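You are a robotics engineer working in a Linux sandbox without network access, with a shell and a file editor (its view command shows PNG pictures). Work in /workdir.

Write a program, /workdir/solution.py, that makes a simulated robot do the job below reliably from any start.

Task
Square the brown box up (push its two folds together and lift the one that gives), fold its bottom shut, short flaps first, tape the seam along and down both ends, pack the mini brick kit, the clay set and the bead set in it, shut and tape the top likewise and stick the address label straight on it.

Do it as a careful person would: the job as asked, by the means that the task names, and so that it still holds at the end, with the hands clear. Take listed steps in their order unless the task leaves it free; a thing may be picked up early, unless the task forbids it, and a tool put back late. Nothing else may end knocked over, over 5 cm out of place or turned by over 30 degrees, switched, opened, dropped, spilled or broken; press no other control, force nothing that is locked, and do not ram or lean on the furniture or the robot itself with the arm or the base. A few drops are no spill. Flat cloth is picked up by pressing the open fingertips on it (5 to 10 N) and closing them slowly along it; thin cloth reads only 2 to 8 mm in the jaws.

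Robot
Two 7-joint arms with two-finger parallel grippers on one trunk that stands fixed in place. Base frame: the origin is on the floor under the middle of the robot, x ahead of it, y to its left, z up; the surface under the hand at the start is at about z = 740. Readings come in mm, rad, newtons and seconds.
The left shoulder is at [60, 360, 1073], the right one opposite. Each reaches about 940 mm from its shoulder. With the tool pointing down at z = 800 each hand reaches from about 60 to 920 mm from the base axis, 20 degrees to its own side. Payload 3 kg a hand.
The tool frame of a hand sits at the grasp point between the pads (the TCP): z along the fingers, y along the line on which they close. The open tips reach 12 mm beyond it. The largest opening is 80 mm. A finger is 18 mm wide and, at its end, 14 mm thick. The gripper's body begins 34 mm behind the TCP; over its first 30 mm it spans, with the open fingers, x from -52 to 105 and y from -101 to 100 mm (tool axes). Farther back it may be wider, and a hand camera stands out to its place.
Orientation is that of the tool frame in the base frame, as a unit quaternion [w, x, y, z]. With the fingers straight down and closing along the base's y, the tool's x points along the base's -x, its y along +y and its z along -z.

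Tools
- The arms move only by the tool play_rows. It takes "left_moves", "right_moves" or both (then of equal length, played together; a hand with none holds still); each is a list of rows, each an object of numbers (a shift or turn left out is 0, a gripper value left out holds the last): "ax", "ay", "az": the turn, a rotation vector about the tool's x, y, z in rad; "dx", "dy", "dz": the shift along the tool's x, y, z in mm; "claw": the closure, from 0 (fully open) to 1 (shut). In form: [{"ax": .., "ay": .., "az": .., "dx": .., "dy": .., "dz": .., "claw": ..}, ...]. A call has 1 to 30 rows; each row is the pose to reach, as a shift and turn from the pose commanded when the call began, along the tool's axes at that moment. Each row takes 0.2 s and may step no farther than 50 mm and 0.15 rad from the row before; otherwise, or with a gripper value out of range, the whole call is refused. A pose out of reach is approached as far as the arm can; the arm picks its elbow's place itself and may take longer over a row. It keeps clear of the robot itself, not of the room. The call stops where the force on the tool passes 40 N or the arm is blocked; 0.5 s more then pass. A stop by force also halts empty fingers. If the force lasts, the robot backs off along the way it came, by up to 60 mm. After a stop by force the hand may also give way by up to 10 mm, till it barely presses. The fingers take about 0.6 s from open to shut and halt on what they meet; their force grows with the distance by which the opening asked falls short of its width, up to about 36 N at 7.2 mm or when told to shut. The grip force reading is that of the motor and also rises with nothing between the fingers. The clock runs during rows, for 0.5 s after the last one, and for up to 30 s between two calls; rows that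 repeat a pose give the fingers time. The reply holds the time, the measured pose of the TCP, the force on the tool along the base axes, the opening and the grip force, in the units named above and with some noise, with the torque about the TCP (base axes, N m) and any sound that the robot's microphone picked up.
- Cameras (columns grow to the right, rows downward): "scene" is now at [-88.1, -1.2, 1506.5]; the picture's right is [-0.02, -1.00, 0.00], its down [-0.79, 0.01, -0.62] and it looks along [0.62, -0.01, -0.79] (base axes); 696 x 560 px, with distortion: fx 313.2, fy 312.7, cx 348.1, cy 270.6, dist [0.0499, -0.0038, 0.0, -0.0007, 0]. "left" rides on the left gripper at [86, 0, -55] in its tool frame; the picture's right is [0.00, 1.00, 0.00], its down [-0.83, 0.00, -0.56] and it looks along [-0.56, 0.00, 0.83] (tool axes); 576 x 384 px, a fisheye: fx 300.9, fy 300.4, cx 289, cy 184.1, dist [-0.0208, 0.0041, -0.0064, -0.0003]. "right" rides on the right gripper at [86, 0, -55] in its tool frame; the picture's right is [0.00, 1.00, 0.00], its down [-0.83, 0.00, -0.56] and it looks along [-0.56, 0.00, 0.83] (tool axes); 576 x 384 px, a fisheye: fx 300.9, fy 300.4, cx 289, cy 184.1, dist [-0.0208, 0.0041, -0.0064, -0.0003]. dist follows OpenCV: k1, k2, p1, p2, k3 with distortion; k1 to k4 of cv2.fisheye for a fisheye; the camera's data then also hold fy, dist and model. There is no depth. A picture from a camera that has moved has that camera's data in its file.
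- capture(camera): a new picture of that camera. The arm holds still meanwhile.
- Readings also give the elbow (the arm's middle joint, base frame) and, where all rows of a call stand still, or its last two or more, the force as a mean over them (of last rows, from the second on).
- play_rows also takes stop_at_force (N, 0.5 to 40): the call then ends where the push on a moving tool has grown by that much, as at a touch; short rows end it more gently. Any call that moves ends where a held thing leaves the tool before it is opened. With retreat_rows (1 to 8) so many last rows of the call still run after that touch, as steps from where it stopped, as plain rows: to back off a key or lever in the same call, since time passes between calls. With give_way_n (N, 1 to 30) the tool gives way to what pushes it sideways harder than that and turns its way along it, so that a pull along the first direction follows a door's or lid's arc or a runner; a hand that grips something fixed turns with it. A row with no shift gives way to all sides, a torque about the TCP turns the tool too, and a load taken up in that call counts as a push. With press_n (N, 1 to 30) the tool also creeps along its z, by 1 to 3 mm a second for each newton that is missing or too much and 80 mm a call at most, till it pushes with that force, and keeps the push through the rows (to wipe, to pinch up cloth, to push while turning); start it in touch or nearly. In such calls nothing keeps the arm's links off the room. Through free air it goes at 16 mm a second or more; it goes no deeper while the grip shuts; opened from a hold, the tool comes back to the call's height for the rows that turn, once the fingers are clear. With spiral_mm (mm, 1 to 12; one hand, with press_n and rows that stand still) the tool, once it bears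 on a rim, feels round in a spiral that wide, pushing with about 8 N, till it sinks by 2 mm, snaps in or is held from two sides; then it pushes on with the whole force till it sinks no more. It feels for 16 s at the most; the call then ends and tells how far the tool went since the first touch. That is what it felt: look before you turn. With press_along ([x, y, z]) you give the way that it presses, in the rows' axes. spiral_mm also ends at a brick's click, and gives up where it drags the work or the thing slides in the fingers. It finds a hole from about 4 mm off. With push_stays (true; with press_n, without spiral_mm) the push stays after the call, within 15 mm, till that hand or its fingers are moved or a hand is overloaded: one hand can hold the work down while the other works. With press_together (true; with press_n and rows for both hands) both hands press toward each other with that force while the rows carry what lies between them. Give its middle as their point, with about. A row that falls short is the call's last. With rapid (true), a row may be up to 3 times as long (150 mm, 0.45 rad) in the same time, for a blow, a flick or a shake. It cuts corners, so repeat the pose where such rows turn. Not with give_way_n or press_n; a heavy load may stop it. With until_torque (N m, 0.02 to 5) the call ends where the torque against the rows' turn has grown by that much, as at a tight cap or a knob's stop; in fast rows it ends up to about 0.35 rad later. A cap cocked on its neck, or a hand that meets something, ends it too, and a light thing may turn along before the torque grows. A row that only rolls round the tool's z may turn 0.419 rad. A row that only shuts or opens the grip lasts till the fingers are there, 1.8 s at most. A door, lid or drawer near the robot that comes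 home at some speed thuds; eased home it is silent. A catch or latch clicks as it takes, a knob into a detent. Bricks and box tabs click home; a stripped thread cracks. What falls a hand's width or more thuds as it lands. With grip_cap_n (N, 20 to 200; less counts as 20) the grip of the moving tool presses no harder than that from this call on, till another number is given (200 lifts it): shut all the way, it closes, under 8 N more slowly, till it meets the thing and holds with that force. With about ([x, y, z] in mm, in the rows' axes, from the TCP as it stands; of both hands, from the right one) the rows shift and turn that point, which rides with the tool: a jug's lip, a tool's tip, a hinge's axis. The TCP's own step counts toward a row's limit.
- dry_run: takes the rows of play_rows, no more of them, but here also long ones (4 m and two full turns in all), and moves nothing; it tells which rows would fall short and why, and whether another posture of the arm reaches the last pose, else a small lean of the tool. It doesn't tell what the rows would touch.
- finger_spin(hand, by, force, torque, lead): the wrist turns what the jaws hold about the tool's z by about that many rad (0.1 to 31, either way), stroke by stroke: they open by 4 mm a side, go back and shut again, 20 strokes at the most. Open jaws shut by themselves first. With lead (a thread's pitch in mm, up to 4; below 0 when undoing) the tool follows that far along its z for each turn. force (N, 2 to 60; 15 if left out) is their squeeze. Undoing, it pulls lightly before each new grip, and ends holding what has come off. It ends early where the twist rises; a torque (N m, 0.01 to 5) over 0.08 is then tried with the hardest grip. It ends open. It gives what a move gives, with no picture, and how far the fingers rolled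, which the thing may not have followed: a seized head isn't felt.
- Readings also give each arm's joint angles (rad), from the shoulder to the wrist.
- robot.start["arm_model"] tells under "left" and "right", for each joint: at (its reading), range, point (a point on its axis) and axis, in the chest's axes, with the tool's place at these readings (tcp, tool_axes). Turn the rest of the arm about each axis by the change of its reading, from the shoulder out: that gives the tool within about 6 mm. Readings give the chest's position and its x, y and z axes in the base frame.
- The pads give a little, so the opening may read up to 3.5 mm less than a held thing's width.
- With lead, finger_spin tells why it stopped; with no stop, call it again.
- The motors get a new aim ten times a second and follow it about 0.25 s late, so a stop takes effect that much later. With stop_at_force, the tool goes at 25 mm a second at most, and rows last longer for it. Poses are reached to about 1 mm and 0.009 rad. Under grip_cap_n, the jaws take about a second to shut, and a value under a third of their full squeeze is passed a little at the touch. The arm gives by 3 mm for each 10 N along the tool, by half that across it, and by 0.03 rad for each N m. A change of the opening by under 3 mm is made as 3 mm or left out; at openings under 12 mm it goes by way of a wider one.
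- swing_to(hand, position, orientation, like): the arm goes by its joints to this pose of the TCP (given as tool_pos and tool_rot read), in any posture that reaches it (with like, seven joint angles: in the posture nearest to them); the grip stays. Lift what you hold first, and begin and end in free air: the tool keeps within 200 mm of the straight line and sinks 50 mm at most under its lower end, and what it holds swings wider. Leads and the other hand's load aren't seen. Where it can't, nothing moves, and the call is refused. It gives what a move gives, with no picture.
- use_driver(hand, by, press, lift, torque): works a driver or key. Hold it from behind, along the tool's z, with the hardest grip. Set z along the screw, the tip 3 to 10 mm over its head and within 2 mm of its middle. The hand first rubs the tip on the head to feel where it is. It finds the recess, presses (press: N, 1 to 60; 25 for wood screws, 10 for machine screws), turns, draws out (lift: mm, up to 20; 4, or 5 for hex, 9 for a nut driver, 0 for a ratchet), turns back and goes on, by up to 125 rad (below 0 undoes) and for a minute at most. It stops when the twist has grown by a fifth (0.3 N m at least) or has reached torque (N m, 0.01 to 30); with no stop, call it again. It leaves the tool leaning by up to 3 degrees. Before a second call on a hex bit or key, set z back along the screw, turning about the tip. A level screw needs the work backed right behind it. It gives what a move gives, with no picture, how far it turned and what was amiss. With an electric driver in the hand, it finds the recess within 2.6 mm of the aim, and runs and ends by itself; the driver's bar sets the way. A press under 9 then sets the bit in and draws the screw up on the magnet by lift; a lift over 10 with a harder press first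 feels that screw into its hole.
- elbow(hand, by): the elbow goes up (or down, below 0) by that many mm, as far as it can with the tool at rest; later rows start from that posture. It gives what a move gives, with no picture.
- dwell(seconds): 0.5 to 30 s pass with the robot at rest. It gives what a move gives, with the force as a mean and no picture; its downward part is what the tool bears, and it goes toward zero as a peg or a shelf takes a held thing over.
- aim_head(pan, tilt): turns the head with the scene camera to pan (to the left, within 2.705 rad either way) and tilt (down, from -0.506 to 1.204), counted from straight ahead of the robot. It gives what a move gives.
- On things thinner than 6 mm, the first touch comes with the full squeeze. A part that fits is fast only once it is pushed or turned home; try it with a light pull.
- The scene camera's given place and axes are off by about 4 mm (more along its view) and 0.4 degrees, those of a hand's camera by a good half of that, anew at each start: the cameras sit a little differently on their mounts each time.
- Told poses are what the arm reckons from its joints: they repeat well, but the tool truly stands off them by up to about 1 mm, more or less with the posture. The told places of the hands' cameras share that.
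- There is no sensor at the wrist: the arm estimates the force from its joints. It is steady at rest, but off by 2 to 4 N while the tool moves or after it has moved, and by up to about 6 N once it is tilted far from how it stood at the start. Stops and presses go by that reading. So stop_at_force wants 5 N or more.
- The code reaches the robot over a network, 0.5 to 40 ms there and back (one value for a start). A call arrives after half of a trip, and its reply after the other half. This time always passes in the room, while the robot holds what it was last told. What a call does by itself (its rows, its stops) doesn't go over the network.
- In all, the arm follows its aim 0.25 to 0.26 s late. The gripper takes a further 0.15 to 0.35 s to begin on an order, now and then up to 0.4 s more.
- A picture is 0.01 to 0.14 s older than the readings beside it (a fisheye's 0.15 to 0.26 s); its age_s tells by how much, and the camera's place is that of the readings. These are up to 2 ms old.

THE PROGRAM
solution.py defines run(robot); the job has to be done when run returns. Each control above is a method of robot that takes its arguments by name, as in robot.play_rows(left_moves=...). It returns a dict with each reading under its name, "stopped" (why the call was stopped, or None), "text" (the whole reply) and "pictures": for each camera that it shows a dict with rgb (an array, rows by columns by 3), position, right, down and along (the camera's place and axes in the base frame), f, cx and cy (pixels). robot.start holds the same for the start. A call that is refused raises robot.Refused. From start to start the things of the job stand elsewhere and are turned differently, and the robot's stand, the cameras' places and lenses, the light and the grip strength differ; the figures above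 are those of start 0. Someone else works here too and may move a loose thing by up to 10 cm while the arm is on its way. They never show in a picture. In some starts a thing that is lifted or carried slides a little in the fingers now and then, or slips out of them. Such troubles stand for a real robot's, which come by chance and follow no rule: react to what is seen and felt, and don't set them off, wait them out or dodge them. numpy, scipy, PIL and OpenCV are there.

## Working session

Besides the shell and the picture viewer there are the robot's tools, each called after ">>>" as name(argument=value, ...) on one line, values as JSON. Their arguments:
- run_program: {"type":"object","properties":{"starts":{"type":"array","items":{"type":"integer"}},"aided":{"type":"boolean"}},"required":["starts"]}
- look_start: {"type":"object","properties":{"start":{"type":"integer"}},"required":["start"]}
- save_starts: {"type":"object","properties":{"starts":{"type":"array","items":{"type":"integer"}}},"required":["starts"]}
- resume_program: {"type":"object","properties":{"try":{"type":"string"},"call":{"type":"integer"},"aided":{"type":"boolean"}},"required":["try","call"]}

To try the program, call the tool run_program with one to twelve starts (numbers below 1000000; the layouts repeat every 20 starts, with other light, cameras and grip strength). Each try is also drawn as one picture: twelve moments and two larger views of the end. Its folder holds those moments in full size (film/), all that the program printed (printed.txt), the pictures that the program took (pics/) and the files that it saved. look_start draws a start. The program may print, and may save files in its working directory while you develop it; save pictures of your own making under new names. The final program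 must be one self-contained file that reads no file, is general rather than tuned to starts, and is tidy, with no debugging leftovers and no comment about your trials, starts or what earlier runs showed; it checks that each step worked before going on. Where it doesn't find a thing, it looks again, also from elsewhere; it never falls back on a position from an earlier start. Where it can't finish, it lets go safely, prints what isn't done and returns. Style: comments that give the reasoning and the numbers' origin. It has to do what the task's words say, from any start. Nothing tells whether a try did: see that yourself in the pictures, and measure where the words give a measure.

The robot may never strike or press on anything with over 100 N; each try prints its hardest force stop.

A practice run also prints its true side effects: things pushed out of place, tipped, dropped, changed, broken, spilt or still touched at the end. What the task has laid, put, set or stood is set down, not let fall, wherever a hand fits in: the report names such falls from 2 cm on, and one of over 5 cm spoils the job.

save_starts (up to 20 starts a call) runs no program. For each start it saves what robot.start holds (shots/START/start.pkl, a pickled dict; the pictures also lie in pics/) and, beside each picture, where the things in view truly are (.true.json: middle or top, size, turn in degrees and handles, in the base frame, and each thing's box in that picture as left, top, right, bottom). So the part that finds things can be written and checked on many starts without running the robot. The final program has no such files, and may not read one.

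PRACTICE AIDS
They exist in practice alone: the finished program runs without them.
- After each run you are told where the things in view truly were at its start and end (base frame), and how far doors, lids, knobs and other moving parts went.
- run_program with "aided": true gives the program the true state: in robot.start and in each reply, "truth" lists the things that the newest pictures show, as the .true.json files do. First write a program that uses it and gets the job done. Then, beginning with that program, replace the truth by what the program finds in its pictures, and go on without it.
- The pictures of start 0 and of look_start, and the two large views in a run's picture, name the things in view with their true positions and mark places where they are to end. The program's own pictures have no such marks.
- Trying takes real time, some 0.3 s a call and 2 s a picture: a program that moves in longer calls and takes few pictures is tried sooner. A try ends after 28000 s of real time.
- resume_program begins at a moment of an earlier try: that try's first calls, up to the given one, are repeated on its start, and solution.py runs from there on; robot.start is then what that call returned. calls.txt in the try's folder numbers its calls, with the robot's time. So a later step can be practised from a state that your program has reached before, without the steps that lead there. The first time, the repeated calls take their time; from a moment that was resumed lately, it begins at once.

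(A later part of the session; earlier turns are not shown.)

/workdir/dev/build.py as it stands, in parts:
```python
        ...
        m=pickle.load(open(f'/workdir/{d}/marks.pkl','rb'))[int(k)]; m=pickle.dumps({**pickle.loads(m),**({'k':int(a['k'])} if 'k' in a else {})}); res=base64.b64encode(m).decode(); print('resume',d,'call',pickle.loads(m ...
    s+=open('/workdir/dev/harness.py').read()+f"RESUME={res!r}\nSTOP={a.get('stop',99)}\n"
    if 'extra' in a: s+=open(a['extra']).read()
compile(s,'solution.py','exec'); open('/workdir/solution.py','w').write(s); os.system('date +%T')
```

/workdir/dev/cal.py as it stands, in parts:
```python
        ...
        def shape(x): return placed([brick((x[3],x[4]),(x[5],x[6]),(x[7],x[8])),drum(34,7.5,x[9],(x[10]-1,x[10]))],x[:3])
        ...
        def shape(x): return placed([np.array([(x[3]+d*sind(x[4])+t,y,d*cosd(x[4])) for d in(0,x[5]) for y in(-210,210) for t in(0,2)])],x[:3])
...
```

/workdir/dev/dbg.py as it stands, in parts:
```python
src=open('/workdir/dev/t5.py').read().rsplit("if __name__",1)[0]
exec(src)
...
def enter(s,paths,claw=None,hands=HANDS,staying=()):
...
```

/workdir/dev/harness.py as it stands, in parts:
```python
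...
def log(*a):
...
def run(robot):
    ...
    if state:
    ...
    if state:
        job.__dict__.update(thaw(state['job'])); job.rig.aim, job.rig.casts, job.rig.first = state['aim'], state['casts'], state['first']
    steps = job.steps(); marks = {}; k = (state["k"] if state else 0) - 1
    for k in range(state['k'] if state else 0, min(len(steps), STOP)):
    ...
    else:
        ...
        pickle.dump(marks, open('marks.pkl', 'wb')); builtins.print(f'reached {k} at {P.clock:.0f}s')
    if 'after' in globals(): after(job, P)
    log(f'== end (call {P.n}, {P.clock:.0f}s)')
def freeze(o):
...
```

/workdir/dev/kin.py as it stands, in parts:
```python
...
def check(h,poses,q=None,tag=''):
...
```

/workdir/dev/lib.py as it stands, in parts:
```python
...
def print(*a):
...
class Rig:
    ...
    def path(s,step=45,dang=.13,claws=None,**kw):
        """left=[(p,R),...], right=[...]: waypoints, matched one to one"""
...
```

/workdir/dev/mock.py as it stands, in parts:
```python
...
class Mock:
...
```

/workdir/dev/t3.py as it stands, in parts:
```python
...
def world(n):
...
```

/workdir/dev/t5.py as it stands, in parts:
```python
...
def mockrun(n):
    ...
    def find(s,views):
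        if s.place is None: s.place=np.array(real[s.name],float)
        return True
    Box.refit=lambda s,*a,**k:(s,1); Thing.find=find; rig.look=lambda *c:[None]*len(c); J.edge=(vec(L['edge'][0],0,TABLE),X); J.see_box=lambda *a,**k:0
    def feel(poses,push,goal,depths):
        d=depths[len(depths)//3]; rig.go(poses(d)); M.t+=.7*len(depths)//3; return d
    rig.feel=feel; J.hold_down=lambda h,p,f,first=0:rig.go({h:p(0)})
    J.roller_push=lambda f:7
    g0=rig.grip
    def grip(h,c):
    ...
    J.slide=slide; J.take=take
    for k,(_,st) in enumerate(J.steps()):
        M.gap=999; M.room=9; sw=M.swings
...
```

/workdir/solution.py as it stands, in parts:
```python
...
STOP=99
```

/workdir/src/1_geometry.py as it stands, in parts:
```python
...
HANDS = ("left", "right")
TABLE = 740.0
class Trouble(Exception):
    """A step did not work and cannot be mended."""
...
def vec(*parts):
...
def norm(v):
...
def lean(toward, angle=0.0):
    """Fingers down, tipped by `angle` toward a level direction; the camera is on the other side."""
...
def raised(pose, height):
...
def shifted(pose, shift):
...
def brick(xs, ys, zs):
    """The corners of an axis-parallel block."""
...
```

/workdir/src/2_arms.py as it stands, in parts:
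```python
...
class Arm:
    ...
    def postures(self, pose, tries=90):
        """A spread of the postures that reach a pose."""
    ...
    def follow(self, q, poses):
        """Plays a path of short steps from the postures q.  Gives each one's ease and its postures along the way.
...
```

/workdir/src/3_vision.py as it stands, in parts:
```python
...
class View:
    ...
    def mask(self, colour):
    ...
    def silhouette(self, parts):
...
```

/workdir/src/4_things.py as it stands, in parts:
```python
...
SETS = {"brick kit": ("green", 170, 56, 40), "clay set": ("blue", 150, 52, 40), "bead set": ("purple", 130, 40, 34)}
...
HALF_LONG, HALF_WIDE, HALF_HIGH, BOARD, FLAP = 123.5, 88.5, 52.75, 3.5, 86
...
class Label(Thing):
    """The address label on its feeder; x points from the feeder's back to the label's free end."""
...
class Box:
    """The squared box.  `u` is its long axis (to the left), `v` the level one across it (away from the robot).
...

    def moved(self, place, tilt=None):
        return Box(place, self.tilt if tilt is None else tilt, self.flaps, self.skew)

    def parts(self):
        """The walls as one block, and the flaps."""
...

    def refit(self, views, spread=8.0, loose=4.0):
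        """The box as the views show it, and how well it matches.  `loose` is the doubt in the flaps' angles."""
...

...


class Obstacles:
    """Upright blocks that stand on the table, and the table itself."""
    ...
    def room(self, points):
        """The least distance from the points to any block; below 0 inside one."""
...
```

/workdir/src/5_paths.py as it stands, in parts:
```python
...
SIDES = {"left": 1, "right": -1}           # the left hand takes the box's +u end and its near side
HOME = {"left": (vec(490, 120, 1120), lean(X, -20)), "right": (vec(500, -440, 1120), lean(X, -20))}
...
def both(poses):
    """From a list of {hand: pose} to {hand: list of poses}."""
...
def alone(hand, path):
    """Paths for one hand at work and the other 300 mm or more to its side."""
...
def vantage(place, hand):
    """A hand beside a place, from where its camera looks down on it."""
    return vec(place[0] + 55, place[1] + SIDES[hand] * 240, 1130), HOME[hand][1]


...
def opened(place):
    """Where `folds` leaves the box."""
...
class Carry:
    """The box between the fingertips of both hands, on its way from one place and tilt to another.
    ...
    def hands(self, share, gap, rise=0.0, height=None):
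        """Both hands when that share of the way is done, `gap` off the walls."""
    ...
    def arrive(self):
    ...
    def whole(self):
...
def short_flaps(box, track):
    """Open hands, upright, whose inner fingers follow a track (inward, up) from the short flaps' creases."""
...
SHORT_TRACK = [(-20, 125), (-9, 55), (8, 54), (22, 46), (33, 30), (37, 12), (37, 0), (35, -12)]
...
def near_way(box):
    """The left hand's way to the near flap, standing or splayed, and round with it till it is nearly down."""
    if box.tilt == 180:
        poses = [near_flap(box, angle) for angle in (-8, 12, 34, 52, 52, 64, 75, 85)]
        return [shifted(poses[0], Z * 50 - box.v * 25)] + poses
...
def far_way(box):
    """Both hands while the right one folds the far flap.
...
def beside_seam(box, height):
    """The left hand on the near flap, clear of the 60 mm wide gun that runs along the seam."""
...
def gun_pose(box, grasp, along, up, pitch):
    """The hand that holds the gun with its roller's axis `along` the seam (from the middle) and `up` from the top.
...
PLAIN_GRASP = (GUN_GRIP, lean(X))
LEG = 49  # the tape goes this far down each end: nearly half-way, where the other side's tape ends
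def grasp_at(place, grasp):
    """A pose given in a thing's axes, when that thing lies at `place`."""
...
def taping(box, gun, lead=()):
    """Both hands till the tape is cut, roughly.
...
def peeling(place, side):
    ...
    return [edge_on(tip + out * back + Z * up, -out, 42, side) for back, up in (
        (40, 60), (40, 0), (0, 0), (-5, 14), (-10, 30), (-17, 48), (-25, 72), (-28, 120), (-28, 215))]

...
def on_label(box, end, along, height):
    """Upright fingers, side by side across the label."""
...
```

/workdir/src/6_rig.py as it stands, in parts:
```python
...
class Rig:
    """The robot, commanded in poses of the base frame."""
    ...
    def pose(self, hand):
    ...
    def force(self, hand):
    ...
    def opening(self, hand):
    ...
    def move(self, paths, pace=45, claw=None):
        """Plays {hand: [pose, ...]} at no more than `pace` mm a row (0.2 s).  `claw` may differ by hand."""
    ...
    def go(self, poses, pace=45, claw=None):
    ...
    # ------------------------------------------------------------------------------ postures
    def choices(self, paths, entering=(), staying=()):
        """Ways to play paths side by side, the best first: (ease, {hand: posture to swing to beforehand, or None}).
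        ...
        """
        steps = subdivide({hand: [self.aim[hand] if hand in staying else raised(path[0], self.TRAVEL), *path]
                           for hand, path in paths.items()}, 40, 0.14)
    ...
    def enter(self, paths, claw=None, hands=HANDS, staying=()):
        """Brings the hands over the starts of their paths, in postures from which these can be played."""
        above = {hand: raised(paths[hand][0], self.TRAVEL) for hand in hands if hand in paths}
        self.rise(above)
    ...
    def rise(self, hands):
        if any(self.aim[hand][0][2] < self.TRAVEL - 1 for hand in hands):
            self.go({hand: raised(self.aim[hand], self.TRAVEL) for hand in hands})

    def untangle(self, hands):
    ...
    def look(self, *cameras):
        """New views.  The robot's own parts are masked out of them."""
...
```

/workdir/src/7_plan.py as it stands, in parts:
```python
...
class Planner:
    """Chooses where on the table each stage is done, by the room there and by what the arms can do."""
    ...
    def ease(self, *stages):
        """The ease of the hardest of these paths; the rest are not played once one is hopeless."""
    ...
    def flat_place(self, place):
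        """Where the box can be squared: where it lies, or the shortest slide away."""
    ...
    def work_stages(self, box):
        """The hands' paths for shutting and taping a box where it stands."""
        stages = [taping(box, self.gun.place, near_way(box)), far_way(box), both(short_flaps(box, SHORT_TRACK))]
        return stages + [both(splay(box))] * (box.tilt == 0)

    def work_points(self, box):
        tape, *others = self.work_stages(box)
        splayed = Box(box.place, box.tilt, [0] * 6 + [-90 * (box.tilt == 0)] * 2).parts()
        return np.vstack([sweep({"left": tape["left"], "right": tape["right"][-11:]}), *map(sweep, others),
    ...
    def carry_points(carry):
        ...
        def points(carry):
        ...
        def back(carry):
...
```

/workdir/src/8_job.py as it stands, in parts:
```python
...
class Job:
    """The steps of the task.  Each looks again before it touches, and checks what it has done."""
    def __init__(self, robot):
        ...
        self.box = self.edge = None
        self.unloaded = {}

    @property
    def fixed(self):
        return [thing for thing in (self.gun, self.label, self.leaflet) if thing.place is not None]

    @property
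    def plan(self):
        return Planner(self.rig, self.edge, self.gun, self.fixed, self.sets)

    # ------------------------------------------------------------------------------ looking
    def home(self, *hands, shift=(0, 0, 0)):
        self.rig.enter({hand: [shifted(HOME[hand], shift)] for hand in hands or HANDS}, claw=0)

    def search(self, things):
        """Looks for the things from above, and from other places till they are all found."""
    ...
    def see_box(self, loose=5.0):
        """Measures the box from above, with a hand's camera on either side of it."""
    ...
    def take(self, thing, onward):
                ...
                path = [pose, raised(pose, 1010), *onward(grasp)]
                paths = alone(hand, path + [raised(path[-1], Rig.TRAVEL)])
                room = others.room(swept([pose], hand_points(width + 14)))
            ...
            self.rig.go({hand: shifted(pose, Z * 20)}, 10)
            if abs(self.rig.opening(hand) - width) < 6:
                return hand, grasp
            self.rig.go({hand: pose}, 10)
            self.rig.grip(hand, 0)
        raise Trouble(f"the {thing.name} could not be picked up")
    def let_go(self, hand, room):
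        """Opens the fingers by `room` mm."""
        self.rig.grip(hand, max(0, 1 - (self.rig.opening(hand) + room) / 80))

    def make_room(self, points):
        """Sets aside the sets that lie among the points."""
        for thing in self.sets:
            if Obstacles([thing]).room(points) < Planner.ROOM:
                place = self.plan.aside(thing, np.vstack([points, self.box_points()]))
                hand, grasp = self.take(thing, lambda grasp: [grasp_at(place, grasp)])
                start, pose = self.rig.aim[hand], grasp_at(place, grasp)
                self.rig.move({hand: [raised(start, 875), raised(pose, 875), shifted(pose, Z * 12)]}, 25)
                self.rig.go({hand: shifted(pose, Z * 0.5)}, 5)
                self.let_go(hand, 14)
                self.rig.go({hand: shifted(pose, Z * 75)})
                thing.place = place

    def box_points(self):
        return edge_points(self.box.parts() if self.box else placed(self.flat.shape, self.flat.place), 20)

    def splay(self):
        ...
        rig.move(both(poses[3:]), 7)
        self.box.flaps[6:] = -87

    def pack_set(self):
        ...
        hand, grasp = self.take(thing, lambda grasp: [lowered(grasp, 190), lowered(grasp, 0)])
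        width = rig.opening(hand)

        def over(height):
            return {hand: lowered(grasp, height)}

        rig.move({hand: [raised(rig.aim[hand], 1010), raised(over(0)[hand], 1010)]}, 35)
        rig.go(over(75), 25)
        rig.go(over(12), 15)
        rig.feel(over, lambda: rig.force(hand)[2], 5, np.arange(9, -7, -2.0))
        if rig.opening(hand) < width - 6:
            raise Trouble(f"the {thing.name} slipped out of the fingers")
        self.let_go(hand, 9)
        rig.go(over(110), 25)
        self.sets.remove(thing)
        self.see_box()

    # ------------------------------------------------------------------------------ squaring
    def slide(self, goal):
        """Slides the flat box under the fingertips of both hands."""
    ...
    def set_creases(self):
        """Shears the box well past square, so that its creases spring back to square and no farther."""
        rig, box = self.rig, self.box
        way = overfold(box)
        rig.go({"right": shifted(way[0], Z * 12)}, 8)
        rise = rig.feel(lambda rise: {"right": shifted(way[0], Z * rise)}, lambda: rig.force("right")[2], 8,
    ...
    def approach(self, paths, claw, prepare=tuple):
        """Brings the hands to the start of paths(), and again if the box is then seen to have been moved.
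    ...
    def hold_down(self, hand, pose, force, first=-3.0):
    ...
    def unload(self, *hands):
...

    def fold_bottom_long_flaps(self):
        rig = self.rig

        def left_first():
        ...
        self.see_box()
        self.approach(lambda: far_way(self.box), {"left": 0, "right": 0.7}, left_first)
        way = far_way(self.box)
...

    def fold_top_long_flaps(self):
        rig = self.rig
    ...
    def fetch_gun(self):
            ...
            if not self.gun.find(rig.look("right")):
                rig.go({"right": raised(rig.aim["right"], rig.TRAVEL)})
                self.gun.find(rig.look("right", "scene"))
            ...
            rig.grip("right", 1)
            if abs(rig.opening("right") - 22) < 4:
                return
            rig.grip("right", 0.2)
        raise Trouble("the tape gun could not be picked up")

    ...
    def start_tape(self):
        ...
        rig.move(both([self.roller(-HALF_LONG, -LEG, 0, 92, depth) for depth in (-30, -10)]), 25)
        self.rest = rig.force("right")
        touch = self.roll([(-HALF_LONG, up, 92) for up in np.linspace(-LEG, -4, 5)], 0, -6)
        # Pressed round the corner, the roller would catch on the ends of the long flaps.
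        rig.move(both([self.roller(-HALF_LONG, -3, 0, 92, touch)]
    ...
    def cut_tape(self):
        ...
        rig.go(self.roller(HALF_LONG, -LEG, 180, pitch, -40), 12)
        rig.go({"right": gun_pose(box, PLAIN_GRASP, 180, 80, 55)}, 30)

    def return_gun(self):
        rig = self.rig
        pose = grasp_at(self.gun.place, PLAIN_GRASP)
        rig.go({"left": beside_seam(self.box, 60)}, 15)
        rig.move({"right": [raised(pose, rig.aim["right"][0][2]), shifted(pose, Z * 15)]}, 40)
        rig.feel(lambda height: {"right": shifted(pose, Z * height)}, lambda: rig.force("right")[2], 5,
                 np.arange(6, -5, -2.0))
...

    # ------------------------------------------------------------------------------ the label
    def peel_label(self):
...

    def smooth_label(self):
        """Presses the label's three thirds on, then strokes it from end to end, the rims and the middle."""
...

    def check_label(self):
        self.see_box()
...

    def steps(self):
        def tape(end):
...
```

View /workdir/m.png

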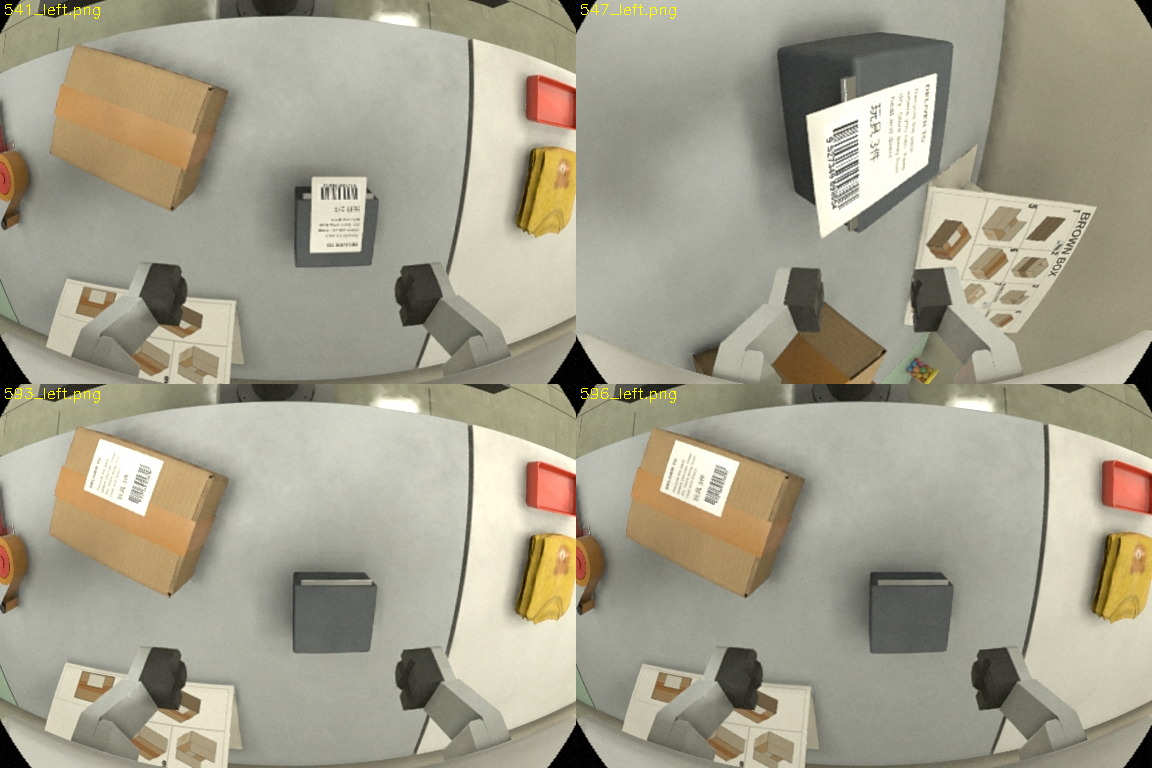

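```bash
cd /workdir; python - <<'E'
p='src/5_paths.py'; s=open(p).read()
s=s.replace("(0, 0), (-5, 14), (-10, 30)","(0, 0), (-5, 17), (-10, 31)")
s=s.replace('''    if box.tilt == 180:
        poses = [near_flap''','''    if not box.splayed:
        poses = [near_flap''')
s=s.replace('''    if box.tilt == 180:
        return {"left": near_way''','''    if not box.splayed:
        return {"left": near_way''')
open(p,'w').write(s)

p='src/4_things.py'; s=open(p).read()
s=s.replace('''    def moved(self, place, tilt=None):''','''    @property
    def splayed(self):
        return self.flaps[self.upper][2:].mean() < -45

    def with_flaps(self, short, long):
        """The same box with its upper flaps at these angles."""
        flaps = self.flaps.copy()
        flaps[self.upper] = short, short, long, long
        return Box(self.place, self.tilt, flaps, self.skew)

    def moved(self, place, tilt=None):''')
open(p,'w').write(s)

p='src/7_plan.py'; s=open(p).read()
s=s.replace('''        stages = [taping(box, self.gun.place, near_way(box)), far_way(box), both(short_flaps(box, SHORT_TRACK))]
''','''        box = box.with_flaps(0, -87 * (box.tilt == 0))
        stages = [taping(box, self.gun.place, near_way(box)), far_way(box), both(short_flaps(box, SHORT_TRACK))]
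''')
s=s.replace("splayed = Box(box.place, box.tilt, [0] * 6 + [-90 * (box.tilt == 0)] * 2).parts()","splayed = box.with_flaps(0, -87 * (box.tilt == 0)).parts()")
open(p,'w').write(s)

p='src/8_job.py'; s=open(p).read()
s=s.replace('''        self.unloaded = {}

''','''        self.unloaded = {}  # each hand's force reading in free air
        self.held = {}      # for a hand that holds something: the pose in which it took that off the table

''')
s=s.replace('''            if abs(self.rig.opening(hand) - width) < 6:
                return hand, grasp
''','''            if abs(self.rig.opening(hand) - width) < 6:
                self.held[hand] = pose
                return hand, grasp
''')
s=s.replace('''        self.rig.grip(hand, max(0, 1 - (self.rig.opening(hand) + room) / 80))
''','''        self.rig.grip(hand, max(0, 1 - (self.rig.opening(hand) + room) / 80))
        self.held.pop(hand, None)

    def check_grip(self, hand, thing):
        """Fingers that have lost their load shut all the way."""
        if self.rig.opening(hand) < 8:
            del self.held[hand]
            raise Trouble(f"the {thing.name} slipped out of the fingers")

    def set_down(self, hand, pose, room, over):
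        """Carries what a hand holds at the height `over`, and lets go when the table bears it."""
        rig = self.rig
        rig.move({hand: [raised(rig.aim[hand], over), raised(pose, max(over, rig.aim[hand][0][2])), shifted(pose, Z * 15)]}, 35)
        rig.feel(lambda height: {hand: shifted(pose, Z * height)}, lambda: rig.force(hand)[2], 5, np.arange(6, -5, -2.0))
        self.let_go(hand, room)
        rig.go({hand: shifted(pose, Z * 100)}, 30)
''')
a=s.index("                start, pose = self.rig.aim[hand], grasp_at(place, grasp)"); b=s.index("                thing.place = place")
s=s[:a]+'''                self.set_down(hand, grasp_at(place, grasp), 14, 875)
'''+s[b:]
s=s.replace("self.box.flaps[6:] = -87","self.box = self.box.with_flaps(0, -87)")
s=s.replace('''        width = rig.opening(hand)

''','''
''')
s=s.replace('''        rig.move({hand: [raised(rig.aim[hand], 1010), raised(over(0)[hand], 1010)]}, 35)
        rig.go(over(75), 25)
        rig.go(over(12), 15)
''','''        rig.move({hand: [raised(rig.aim[hand], 1010), raised(over(0)[hand], 1010)]}, 35)
        rig.go(over(75), 25)
        self.check_grip(hand, thing)
        rig.go(over(12), 15)
''')
s=s.replace('''        if rig.opening(hand) < width - 6:
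            raise Trouble(f"the {thing.name} slipped out of the fingers")
        self.let_go(hand, 9)
        rig.go(over(110), 25)
        self.sets.remove(thing)
        self.see_box()
''','''        self.let_go(hand, 9)
        rig.go(over(110), 25)
        if not self.box.holds(thing, rig.look(hand)):
            raise Trouble(f"the {thing.name} is not seen in the box")
        self.sets.remove(thing)
        self.see_box()
''')
s=s.replace('''    def fold_bottom_long_flaps(self):
        rig = self.rig
''','''    def fold_long_flaps(self):
        self.see_box()
        if self.box.splayed:
            self.fold_splayed_flaps()
        else:
            self.fold_standing_flaps()

    def fold_standing_flaps(self):
        rig = self.rig
''')
s=s.replace('''        self.see_box()
        self.approach(lambda: far_way(self.box), {"left": 0, "right": 0.7}, left_first)''','''        self.approach(lambda: far_way(self.box), {"left": 0, "right": 0.7}, left_first)''')
s=s.replace("def fold_top_long_flaps","def fold_splayed_flaps")
s=s.replace('''            if abs(rig.opening("right") - 22) < 4:
                return
''','''            if abs(rig.opening("right") - 22) < 4:
                self.held["right"] = pose
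                return
''')
s=s.replace('''        self.rest = rig.force("right")
        touch = self.roll([(-HALF_LONG''','''        self.check_grip("right", self.gun)
        self.rest = rig.force("right")
        touch = self.roll([(-HALF_LONG''')
s=s.replace('''        self.rest = rig.force("right")
        self.touch = self.roll([(HALF_LONG, up, 25) for up in np.linspace(-10, -LEG, 5)], 180, -2)
''','''        self.rest, rig.sounds = rig.force("right"), ""
        self.touch = self.roll([(HALF_LONG, up, 25) for up in np.linspace(-10, -LEG, 5)], 180, -2)
''')
s=s.replace('''        rig, box = self.rig, self.box
        rig.sounds = ""
        for pitch''','''        """Tips the gun till its blade cuts.  Tape rips off the roll only while it takes, so that sound is the check."""
        rig, box = self.rig, self.box
        laid, rig.sounds = "rip" in rig.sounds, ""
        for pitch''')
s=s.replace('''        rig.go({"right": gun_pose(box, PLAIN_GRASP, 180, 80, 55)}, 30)
''','''        rig.go({"right": gun_pose(box, PLAIN_GRASP, 180, 80, 55)}, 30)
        if not laid:
            raise Trouble("the tape did not take all the way")
''')
a=s.index("    def return_gun"); b=s.index("    # ------------------------------------------------------------------------------ the label")
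s=s[:a]+'''    def return_gun(self):
        self.rig.go({"left": beside_seam(self.box, 60)}, 15)
        self.check_grip("right", self.gun)
        self.set_down("right", self.held["right"], 42, 900)

'''+s[b:]
a=s.index("    def smooth_label"); b=s.index("    def check_label")
s=s[:a]+'''    def press_label(self):
        """Dabs the label on all over with 10 N.  A stroke would drag the box along."""
        rig, box = self.rig, self.box

        def way(hand, end):
            return alone(hand, [on_label(box, end, along, height) for along, height in ((0, 25), (-45, 0), (45, 0))])

        hand, end = max(itertools.product(HANDS, (1, -1)), key=lambda grip: self.plan.ease(way(*grip)))
        rig.enter(way(hand, end), 0.5)
        rig.move({hand: [on_label(box, end, 0, height) for height in (25, 6)]}, 25)
        self.unload(hand)
        depth = self.hold_down(hand, lambda depth: on_label(box, end, 0, -depth), 10)
        for claw, stops in ((0.5, (-24, -46, 24, 46)), (0.95, (38, 0, -38))):
            rig.go({hand: shifted(rig.aim[hand], Z * 10)}, 10)
            rig.grip(hand, claw)
            for along in stops:
                rig.move({hand: [raised(rig.aim[hand], box.top[2] + 20)]
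                          + [on_label(box, end, along, height) for height in (8, -depth, -depth)]}, 12)
        rig.go({hand: shifted(rig.aim[hand], Z * 40)}, 20)

'''+s[b:]
a=s.index("    def steps(self)")
s=s[:a]+'''    # ------------------------------------------------------------------------------ the whole
    def stages(self):
        """What has to be done, and the steps that do it.  A stage that fails is begun again."""
        tape = [self.fold_long_flaps, self.fetch_gun, self.start_tape, self.make_way, self.finish_tape,
                self.cut_tape, self.return_gun]
        return [("find the things", [self.survey]),
                ("square the box up", [self.reach_folds, self.open_up, self.set_creases]),
                ("turn its bottom up", [self.turn_bottom_up]),
                ("fold the bottom's short flaps", [self.fold_short_flaps]),
                ("shut and tape the bottom", tape),
                ("lay the box down", [self.lay_down]), ("stand it up", [self.stand_up]),
                ("draw it near", [self.bring_near]), ("open its top wide", [self.splay]),
                *[(f"pack the {name}", [self.pack_set]) for name in SETS],
                ("fold the top's short flaps", [self.fold_short_flaps]),
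                ("shut and tape the top", tape),
                ("stick the label on", [self.stick_label]),
                ("press the label on", [self.press_label, self.check_label])]

    def clear_hands(self):
        """Lifts the hands off the work, puts back what they hold and opens them."""
        rig = self.rig
        for hand in HANDS:
            with contextlib.suppress(Trouble, rig.robot.Refused):
                rig.go({hand: shifted(rig.pose(hand), Z * 30)}, 10)
                rig.rise([hand])
                if hand in self.held and rig.opening(hand) > 8:
                    self.set_down(hand, self.held[hand], 14, 900)
                self.let_go(hand, 80)

    def look_again(self):
        """After a failure nothing is taken to be where it was."""
        self.search([*self.sets, self.gun] + [self.flat] * (self.box is None))
        if self.box:
            self.see_box(25)

    def work(self):
        stages = self.stages()
        for done, (what, steps) in enumerate(stages):
            for attempt in range(3):
                try:
                    if attempt:
                        self.look_again()
                    for step in steps:
                        step()
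                    break
                except (Trouble, self.rig.robot.Refused) as trouble:
                    print(f"Could not {what}: {trouble}.")
                    self.clear_hands()
            else:
                print("Not done: " + "; ".join(what for what, _ in stages[done:]) + ".")
                return
        print("The box is packed, taped and labelled.")


def run(robot):
    Job(robot).work()
'''
open(p,'w').write(s)

p='src/4_things.py'; s=open(p).read()
s=s.replace('''    def refit(self, views, spread''','''    def holds(self, thing, views):
        """Whether a good part of a set's top shows through the upright box's mouth, and next to none outside it."""
        mouth = self.top + brick((-HALF_WIDE, HALF_WIDE), (-HALF_LONG, HALF_LONG), (0,)) @ self.axes.T
        inside = outside = 0
        for view in views:
            area = view.mask(thing.colour) * (view.depth(self.centre) / view.FOCAL) ** 2
            near = view.silhouette([self.top + (mouth - self.top) * 1.5])
            inside += (area * view.silhouette([mouth])).sum()
            outside += (area * near * (1 - view.silhouette([mouth]))).sum()
        return inside > 0.2 * np.ptp(thing.shape[0], axis=0)[:2].prod() and outside < 0.1 * inside

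    def refit(self, views, spread''')
open(p,'w').write(s)

p='dev/harness.py'; s=open(p).read()
a=s.index("    steps = job.steps()"); b=s.index("    if 'after' in globals()")
s=s[:a]+'''    first = state['k'] if state else 0; marks = {}; stages0 = job.stages; skip = [first]
    class Halt(BaseException): pass
    def mark(k):
        marks.setdefault(k, pickle.dumps(dict(k=k, n=P.n, T=P.T, job=freeze({a: b for a, b in job.__dict__.items() if a not in ('rig', 'stages', 'clear_hands')}), aim=job.rig.aim, casts=job.rig.casts, first=job.rig.first,
                                     arm_model=P.start['arm_model'], last={a: b for a, b in P.last.items() if a not in ('pictures', 'truth')})))
        pickle.dump(marks, open('marks.pkl', 'wb'))
    def wrapped(k, step):
        def f():
            if k < skip[0]: return
            skip[0] = 0; t = time.process_time(); mark(k)
            if k >= STOP: raise Halt
            log(f'== {k} {step.__name__} (call {P.n}, {P.clock:.0f}s)')
            try: step()
            except Exception as e:
                log(traceback.format_exc()); builtins.print(f'[{k} {step.__name__} call {P.n}]', end=' ')
                if not RETRY: builtins.print(repr(e)); raise Halt
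                raise
            log(f'   cpu {time.process_time() - t:.1f}')
        return f
    count = itertools.count()
    job.stages = lambda: [(what, [wrapped(next(count), step) for step in steps]) for what, steps in stages0()]
    try: job.work(); mark(next(count))
    except Halt: pass
    except Exception: log(traceback.format_exc()); builtins.print(traceback.format_exc()[-400:])
'''+s[b:]
open(p,'w').write(s)
p='dev/build.py'; s=open(p).read()
s=s.replace('''STOP={a.get('stop',99)}\\n"''','''STOP={a.get('stop',99)}\\nRETRY={a.get('retry',1)}\\n"''')
open(p,'w').write(s)

p='dev/t5.py'; s=open(p).read()
s=s.replace("J.see_box=lambda *a,**k:0","Box.holds=lambda *a:True; Label.find=find")
s=s.replace("enumerate(J.steps())","enumerate([(w,st) for w,sts in J.stages() for st in sts])")
s=s.replace("        if s.place is None: s.place=np.array(real[s.name],float)\n","        if s.place is None: s.place=np.array(real[s.name],float)\n")
s=s.replace("J.hold_down=lambda h,p,f,first=0:rig.go({h:p(0)})","J.hold_down=lambda h,p,f,first=0:rig.go({h:p(0)}) or 0")
s=s.replace("    J.roller_push=lambda f:7\n","    def push(f): rig.sounds+='rip'; return 7\n    J.roller_push=push\n")
open(p,'w').write(s)
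E
cat dev/t3.py | head -20; cd dev; (OMP_NUM_THREADS=1 python dbg.py "range(0,10)" > /tmp/a.txt 2>&1 &  OMP_NUM_THREADS=1 python dbg.py "range(10,20)" > /tmp/b.txt 2>&1; wait); cat /tmp/a.txt /tmp/b.txt | cut -c1-300
```

```text
exec(open('/workdir/dev/mock.py').read())
LL=pickle.load(open('/workdir/dev/layouts.pkl','rb'))
def world(n):
    L=layout(n); th={'mini brick kit':set_of('brick kit'),'clay set':set_of('clay set'),'bead set':set_of('bead set'),'address label':Label(),'red tape gun':Thing('gun','red',GUN_RED,GUN_BODY),'box leaflet':Leaflet()}
    for k,t in th.items(): t.place=L[k]
    if th['red tape gun'].place is None: th['red tape gun'].place=LL[n][0]['gun']
    if th['box leaflet'].place is None: th['box leaflet'].place=vec(L['edge'][0]+510,L['brown box'][1],0)
    return L,th
if __name__=='__main__':
  for n in eval(sys.argv[1]):
    L,th=world(n); rig=Rig(Mock(n)); T=list(th.values()); P=Planner(rig,(vec(L['edge'][0],0,TABLE),X),T[4],T[3:],T[:3]); t0=time.time()
    def tag(pts): return ''.join(t.name[1] for t in T[:3] if Obstacles([t]).room(pts)<5)
    pl=P.flat_place(L['brown box']); o=f"{n:2d} e{L['edge'][0]:.0f} slide {pl-L['brown box']} {tag(P.flat_points(pl))} {time.time()-t0:.0f}s"
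    c=P.to_bottom_work(opened(pl))
    if c is None: print(o,'no W'); continue
    o+=f" W{c.goal.place} {[round(P.ease(s),2) for s in [c.whole()]+P.work_stages(c.goal)]} {tag(np.vstack([P.carry_points(c),P.work_points(c.goal)]))} {time.time()-t0:.0f}s"
    c=P.to_side(c.goal)
    if c is None: print(o,'no M'); continue
    o+=f" M{c.goal.place} {P.ease(c.whole()):.2f} {tag(P.carry_points(c))} {time.time()-t0:.0f}s"
    w=P.top_work_place(c.goal)
 0 [ 430 -160   68] [ 460 -200   90] [ 430 -160   68] brL clL(room -1) beR | sim 575s swings 17 cpu 30
 1 [ 430 -160   68] [ 480 -140   90] [ 430 -160   68] brR clL(room 2) beR FAIL 27 return_gun: a pose was out of reach line 57 | sim 520s swings 21 cpu 33
enter fail {'left': [array([ 485.,  110., 1130.])], 'right': [array([ 485., -370., 1130.])]} {'left': (array([ 376., -110., 1057.]), array([[-1.6, -0.2,  2.8,  2. ,  2.2, -0.6, -1.5]])), 'right': (array([ 495., -462., 1000.]), array([[-1.3, -0.4,  1.1,  2.5,  0.5,  0.9, -0.8]]))}
[np.float64(0.19), np.float64(0.19), np.float64(0.19), np.float64(0.19), np.float64(0.19)] {'left': np.float64(0.5), 'right': np.float64(0.5)}
 2 clL slide[-15.  30.   0.] [ 415 -160   68] [ 480 -140   90] [ 430 -130   68] brR clL beR FAIL 28 stick_label: a pose was out of reach line 57 | sim 546s swings 16 cpu 44
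enter fail {'left': [array([ 485.,  110., 1130.])], 'right': [array([ 485., -370., 1130.])]} {'left': (array([ 376., -111., 1057.]), array([[-1.6, -0.2,  2.8,  2. ,  2.2, -0.6, -1.5]])), 'right': (array([ 507., -456., 1000.]), array([[-1.3, -0.3,  1.1,  2.5,  0.4,  0.9, -0.4]]))}
[np.float64(0.19), np.float64(0.19), np.float64(0.19), np.float64(0.19), np.float64(0.19)] {'left': np.float64(0.5), 'right': np.float64(0.5)}
 3 slide[0. 0. 8.] [ 415 -160   68] [ 480 -170  100] [ 430 -130   68] brR clL(room 2) beR FAIL 28 stick_label: a pose was out of reach line 57 | sim 535s swings 20 cpu 39
 4 FAIL 4 turn_bottom_up: there is no place on the table where the arms can do the next step line 100 | sim 46s swings 0 cpu 2
enter fail {'left': [array([ 664.,  -66., 1130.])], 'right': [array([ 664., -546., 1130.])]} {'left': (array([ 470.,  230., 1130.]), array([[ 0.2, -0.4,  0.1,  2.3,  0. ,  1.2,  0.3]])), 'right': (array([ 470., -430., 1130.]), array([[ 0. , -0.4, -0.2,  2.4, -0.1,  1.2, -0.1]]))}
Traceback (most recent call last):
  File "/workdir/dev/dbg.py", line 5, in enter
    try: return e0(s,paths,claw,hands,staying)
                ~~^^^^^^^^^^^^^^^^^^^^^^^^^^^^
  File "/workdir/src/6_rig.py", line 150, in enter
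    raise Trouble("the arms find no posture for the next step")
Trouble: the arms find no posture for the next step

During handling of the above exception, another exception occurred:

Traceback (most recent call last):
  File "/workdir/dev/dbg.py", line 12, in <module>
    for n in eval(sys.argv[1]): mockrun(n)
                                ~~~~~~~^^^
  File "<string>", line 27, in mockrun
  File "/workdir/src/8_job.py", line 246, in set_creases
    self.see_box()
    ~~~~~~~~~~~~^^
  File "/workdir/src/8_job.py", line 57, in see_box
    self.rig.enter({hand: [shifted(vantage(before.place, hand), shift)] for hand in HANDS}, claw=0)
    ~~~~~~~~~~~~~~^^^^^^^^^^^^^^^^^^^^^^^^^^^^^^^^^^^^^^^^^^^^^^^^^^^^^^^^^^^^^^^^^^^^^^^^^^^^^^^^^
  File "/workdir/dev/dbg.py", line 9, in enter
    print([round(c[0],2) for c in s.choices(paths,above,staying)[:5]],{h:round(s.choices({h:paths[h]})[0][0],2) for h in paths})
                                                                               ~~~~~~~~~~~~~~~~~~~~~~~^^^
IndexError: list index out of range
enter fail {'left': [array([743.,   2., 775.]), array([ 743.,    2., 1010.]), array([ 430., -190., 1012.]), array([ 430., -190.,  822.]), array([ 430., -190., 1130.])], 'right': [array([ 500., -490., 1120.]), array([ 500., -490., 1120.]), array([ 500., -490., 1120.]), array([ 500., -490., 1120.]), a
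Traceback (most recent call last):
  File "/workdir/dev/dbg.py", line 5, in enter
    try: return e0(s,paths,claw,hands,staying)
                ~~^^^^^^^^^^^^^^^^^^^^^^^^^^^^
  File "/workdir/src/6_rig.py", line 150, in enter
    raise Trouble("the arms find no posture for the next step")
Trouble: the arms find no posture for the next step

During handling of the above exception, another exception occurred:

Traceback (most recent call last):
  File "/workdir/dev/dbg.py", line 12, in <module>
    for n in eval(sys.argv[1]): mockrun(n)
                                ~~~~~~~^^^
  File "<string>", line 27, in mockrun
  File "/workdir/src/8_job.py", line 156, in pack_set
    hand, grasp = self.take(thing, lambda grasp: [lowered(grasp, 190), lowered(grasp, 0)])
                  ~~~~~~~~~^^^^^^^^^^^^^^^^^^^^^^^^^^^^^^^^^^^^^^^^^^^^^^^^^^^^^^^^^^^^^^^
  File "<string>", line 23, in take
  File "/workdir/src/8_job.py", line 89, in take
    self.rig.enter(paths, claw=0)
    ~~~~~~~~~~~~~~^^^^^^^^^^^^^^^
  File "/workdir/dev/dbg.py", line 9, in enter
    print([round(c[0],2) for c in s.choices(paths,above,staying)[:5]],{h:round(s.choices({h:paths[h]})[0][0],2) for h in paths})
                                                                               ~~~~~~~~~~~~~~~~~~~~~~~^^^
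IndexError: list index out of range
```

```bash
cd /workdir; python - <<'E'
p='src/6_rig.py'; s=open(p).read()
s=s.replace('''    def choices(self, paths''','''    def overhead(self, hand, pose):
        """A pose raised to the travelling height, and drawn in where the arm could not reach it there."""
        position, R = raised(pose, self.TRAVEL)
        reach = position - R[:, 2] * 250 - self.arms[hand].points[1]  # from the shoulder to the wrist, 740 mm at the most
        spare = math.sqrt(max(720 ** 2 - reach[2] ** 2, 0)) / norm(reach[:2])
        return position + vec(*reach[:2], 0) * min(spare - 1, 0), R

    def choices(self, paths''')
s=s.replace("self.aim[hand] if hand in staying else raised(path[0], self.TRAVEL), *path]","self.aim[hand] if hand in staying else self.overhead(hand, path[0]), *path]")
s=s.replace("above = {hand: raised(paths[hand][0], self.TRAVEL) for hand","above = {hand: self.overhead(hand, paths[hand][0]) for hand")
s=s.replace('''        if any(self.aim[hand][0][2] < self.TRAVEL - 1 for hand in hands):
            self.go({hand: raised(self.aim[hand], self.TRAVEL) for hand in hands})
''','''        """Lifts the hands.  An arm that meets a joint's limit on the way may stay there if it is clear of the box."""
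        if any(self.aim[hand][0][2] < self.TRAVEL - 1 for hand in hands):
            try:
                self.move({hand: [raised(self.aim[hand], 950), self.overhead(hand, self.aim[hand])] for hand in hands})
            except Stopped:
                if min(self.aim[hand][0][2] for hand in hands) < 980:
                    raise
''')
open(p,'w').write(s)
p='src/8_job.py'; s=open(p).read()
s=s.replace("paths = alone(hand, path + [raised(path[-1], Rig.TRAVEL)])","paths = alone(hand, path + [self.rig.overhead(hand, path[-1])])")
s=s.replace('''rig.go({"right": raised(rig.aim["right"], rig.TRAVEL)})''','''rig.rise(["right"])''')
s=s.replace('''        rig.move({hand: [raised(rig.aim[hand], over), raised(pose, max(over, rig.aim[hand][0][2])), shifted(pose, Z * 15)]}, 35)
''','''        way = [raised(rig.aim[hand], over), raised(pose, max(over, rig.aim[hand][0][2])), shifted(pose, Z * 15)]
        if rig.choices({hand: way}, staying=[hand])[0][0] < 0.03:
            way = [raised(pose, over), way[-1]]
            rig.enter({hand: way})
        rig.move({hand: way}, 35)
''')
open(p,'w').write(s)
p='src/5_paths.py'; s=open(p).read()
s=s.replace('''    return vec(place[0] + 55, place[1] + SIDES[hand] * 240, 1130), HOME[hand][1]
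''','''    x = min(place[0] + 55, 540)
    return vec(x, place[1] + SIDES[hand] * 240, 1130), lean(X, (place[0] + 55 - x) / 6 - 20)
''')
open(p,'w').write(s)
p='dev/dbg.py'; s=open(p).read()
s=s.replace("{h:round(s.choices({h:paths[h]})[0][0],2) for h in paths}","{h:[round(float(c[0]),2) for c in s.choices({h:paths[h]})[:1]] for h in paths}").replace("round(c[0],2) for c in s.choices(paths","round(float(c[0]),2) for c in s.choices(paths")
open(p,'w').write(s)
E
cd dev; python - <<'E'
exec(open('/workdir/dev/mock.py').read())
M=Mock(0); rig=Rig(M); a=rig.arms['left']
for R,name in ((lean(X),'down'),(lean(X,-20),'back'),(lean(X,30),'fw'),(lean(Y,43),'y43'),(lean(-Y,43),'-y43'),(lean(Y),'y')):
  for x in (600,650,700,750,800):
    p=rig.overhead('left',(vec(x,100,800),R)); q=a.postures(p); e=a.follow(q,[p])[0].max() if len(q) else -9
    print(name,x,p[0].round(),round(e,2),end=' | ')
  print()
E
```

```text
down 600 [ 600.  100. 1130.] 0.5 | down 650 [ 650.  100. 1130.] 0.5 | down 700 [ 663.  115. 1130.] 0.5 | down 750 [ 669.  130. 1130.] 0.5 | down 800 [ 674.  144. 1130.] 0.5 | 
back 600 [ 582.  107. 1130.] 0.5 | back 650 [ 589.  124. 1130.] 0.5 | back 700 [ 594.  138. 1130.] 0.5 | back 750 [ 598.  151. 1130.] 0.5 | back 800 [ 602.  162. 1130.] 0.5 | 
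fw 600 [ 600.  100. 1130.] 0.5 | fw 650 [ 650.  100. 1130.] 0.5 | fw 700 [ 700.  100. 1130.] 0.5 | fw 750 [ 750.  100. 1130.] 0.5 | fw 800 [ 798.  101. 1130.] 0.5 | 
y43 600 [ 591.  107. 1130.] 0.5 | y43 650 [ 608.  130. 1130.] 0.5 | y43 700 [ 623.  152. 1130.] 0.5 | y43 750 [ 636.  171. 1130.] 0.5 | y43 800 [ 647.  189. 1130.] 0.5 | 
-y43 600 [ 600.  100. 1130.] 0.5 | -y43 650 [ 650.  100. 1130.] 0.5 | -y43 700 [ 700.  100. 1130.] 0.5 | -y43 750 [ 733.  102. 1130.] 0.5 | -y43 800 [ 734.  108. 1130.] 0.5 | 
y 600 [ 600.  100. 1130.] 0.5 | y 650 [ 650.  100. 1130.] 0.5 | y 700 [ 663.  115. 1130.] 0.5 | y 750 [ 669.  130. 1130.] 0.5 | y 800 [ 674.  144. 1130.] 0.5 | 
```

```bash
cd /workdir/dev; cat > l2.py <<'E'
exec(open('/workdir/dev/t3.py').read().split("if __name__")[0])
n=4
L,th=world(n); rig=Rig(Mock(n)); T=list(th.values()); P=Planner(rig,(vec(L['edge'][0],0,TABLE),X),T[4],T[3:],T[:3])
print({h:rig.arms[h].points[1] for h in HANDS})
pl=P.flat_place(L['brown box']); print(pl); box=opened(pl); fixed=Obstacles(P.fixed)
def e(p): return round(float(max((c[0] for c in rig.choices(p)),default=-9)),2)
for x in (450,475,505):
  for y in (-280,-190,-100):
    for yaw in (44,52,60,68):
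        c=Carry(box,box.moved((x,y,yaw),180),-25); back=Carry(c.goal,c.goal.moved(c.goal.place,90),65); st=P.work_stages(c.goal)
        print(x,y,yaw,'room',round(fixed.room(P.carry_points(c))),round(fixed.room(P.work_points(c.goal))),'back',e(both(back.arrive())),'carry',e(c.whole()),'tapeR',e({'right':st[0]['right']}),[e(s) for s in st])
E
OMP_NUM_THREADS=1 python l2.py
```

```text
{'left': array([  60. ,  359.9, 1073.1]), 'right': array([  60. , -360.1, 1073.1])}
[ 496.4 -243.9   93. ]
450 -280 44 room 69 170 back -4.82 carry -5.42 tapeR 0.08 [0.08, 0.5, 0.11]
450 -280 52 room 69 157 back -3.58 carry -3.56 tapeR 0.18 [0.07, 0.06, 0.16]
450 -280 60 room 69 148 back -1.15 carry -2.19 tapeR 0.33 [-0.1, -0.09, 0.21]
450 -280 68 room 69 140 back 0.11 carry -0.18 tapeR 0.36 [-0.29, -0.22, 0.27]
450 -190 44 room 55 112 back -3.21 carry -3.86 tapeR 0.28 [0.28, 0.5, 0.11]
450 -190 52 room 50 112 back -1.52 carry -1.7 tapeR 0.31 [0.27, 0.5, 0.15]
450 -190 60 room 51 115 back -0.23 carry -0.07 tapeR 0.36 [0.22, 0.35, 0.21]
450 -190 68 room 30 109 back 0.5 carry 0.48 tapeR 0.42 [0.18, 0.18, 0.27]
450 -100 44 room 31 57 back -1.81 carry -2.34 tapeR 0.33 [0.32, 0.42, 0.18]
450 -100 52 room 6 50 back -0.51 carry -0.31 tapeR 0.31 [0.27, 0.5, 0.21]
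450 -100 60 room -11 39 back 0.48 carry 0.38 tapeR 0.29 [0.26, 0.5, 0.23]
450 -100 68 room -11 33 back 0.5 carry 0.5 tapeR 0.28 [0.13, 0.5, 0.3]
475 -280 44 room 69 163 back -5.9 carry -6.92 tapeR -0.57 [-0.57, 0.42, 0.18]
475 -280 52 room 69 153 back -4.4 carry -5.26 tapeR -0.52 [-0.52, 0.2, 0.23]
475 -280 60 room 69 144 back -1.98 carry -2.6 tapeR 0.03 [-0.03, 0.09, 0.29]
475 -280 68 room 61 126 back 0.04 carry -0.82 tapeR 0.06 [-0.12, -0.08, 0.32]
475 -190 44 room 58 101 back -4.45 carry -5.28 tapeR -0.0 [-0.0, 0.5, 0.18]
475 -190 52 room 50 104 back -2.63 carry -2.52 tapeR 0.03 [0.03, 0.5, 0.22]
475 -190 60 room 50 104 back -0.78 carry -0.86 tapeR 0.08 [0.08, 0.5, 0.27]
475 -190 68 room 36 99 back 0.44 carry 0.37 tapeR 0.1 [0.1, 0.36, 0.32]
475 -100 44 room 36 39 back -3.2 carry -3.18 tapeR 0.08 [0.08, 0.45, 0.24]
475 -100 52 room 12 35 back -1.18 carry -1.34 tapeR 0.07 [0.07, 0.5, 0.27]
475 -100 60 room -11 28 back 0.09 carry 0.06 tapeR -0.25 [-0.25, 0.5, 0.29]
475 -100 68 room -11 16 back 0.5 carry 0.45 tapeR -1.28 [-1.33, 0.49, 0.32]
505 -280 44 room 47 136 back -6.48 carry -7.62 tapeR -1.88 [-1.88, 0.46, 0.26]
505 -280 52 room 59 136 back -5.15 carry -5.87 tapeR -1.72 [-1.72, 0.47, 0.31]
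505 -280 60 room 63 135 back -3.57 carry -5.26 tapeR -0.52 [-0.59, 0.3, 0.32]
505 -280 68 room 54 111 back -1.05 carry -2.08 tapeR -0.97 [-1.03, 0.16, 0.32]
505 -190 44 room 47 80 back -5.04 carry -6.06 tapeR -0.75 [-0.75, 0.5, 0.26]
505 -190 52 room 51 87 back -3.63 carry -3.45 tapeR -0.3 [-0.3, 0.5, 0.3]
505 -190 60 room 50 89 back -1.65 carry -3.15 tapeR -0.49 [-0.5, 0.5, 0.32]
505 -190 68 room 43 88 back -0.25 carry -0.27 tapeR -1.94 [-1.94, 0.5, 0.32]
505 -100 44 room 17 17 back -4.15 carry -4.38 tapeR -0.3 [-0.3, 0.49, 0.32]
505 -100 52 room 17 17 back -2.44 carry -3.21 tapeR -0.88 [-0.88, 0.5, 0.32]
505 -100 60 room -8 16 back -0.59 carry -0.87 tapeR -1.75 [-1.75, 0.5, 0.32]
505 -100 68 room -11 5 back 0.44 carry 0.28 tapeR -2.99 [-2.99, 0.5, 0.32]
```

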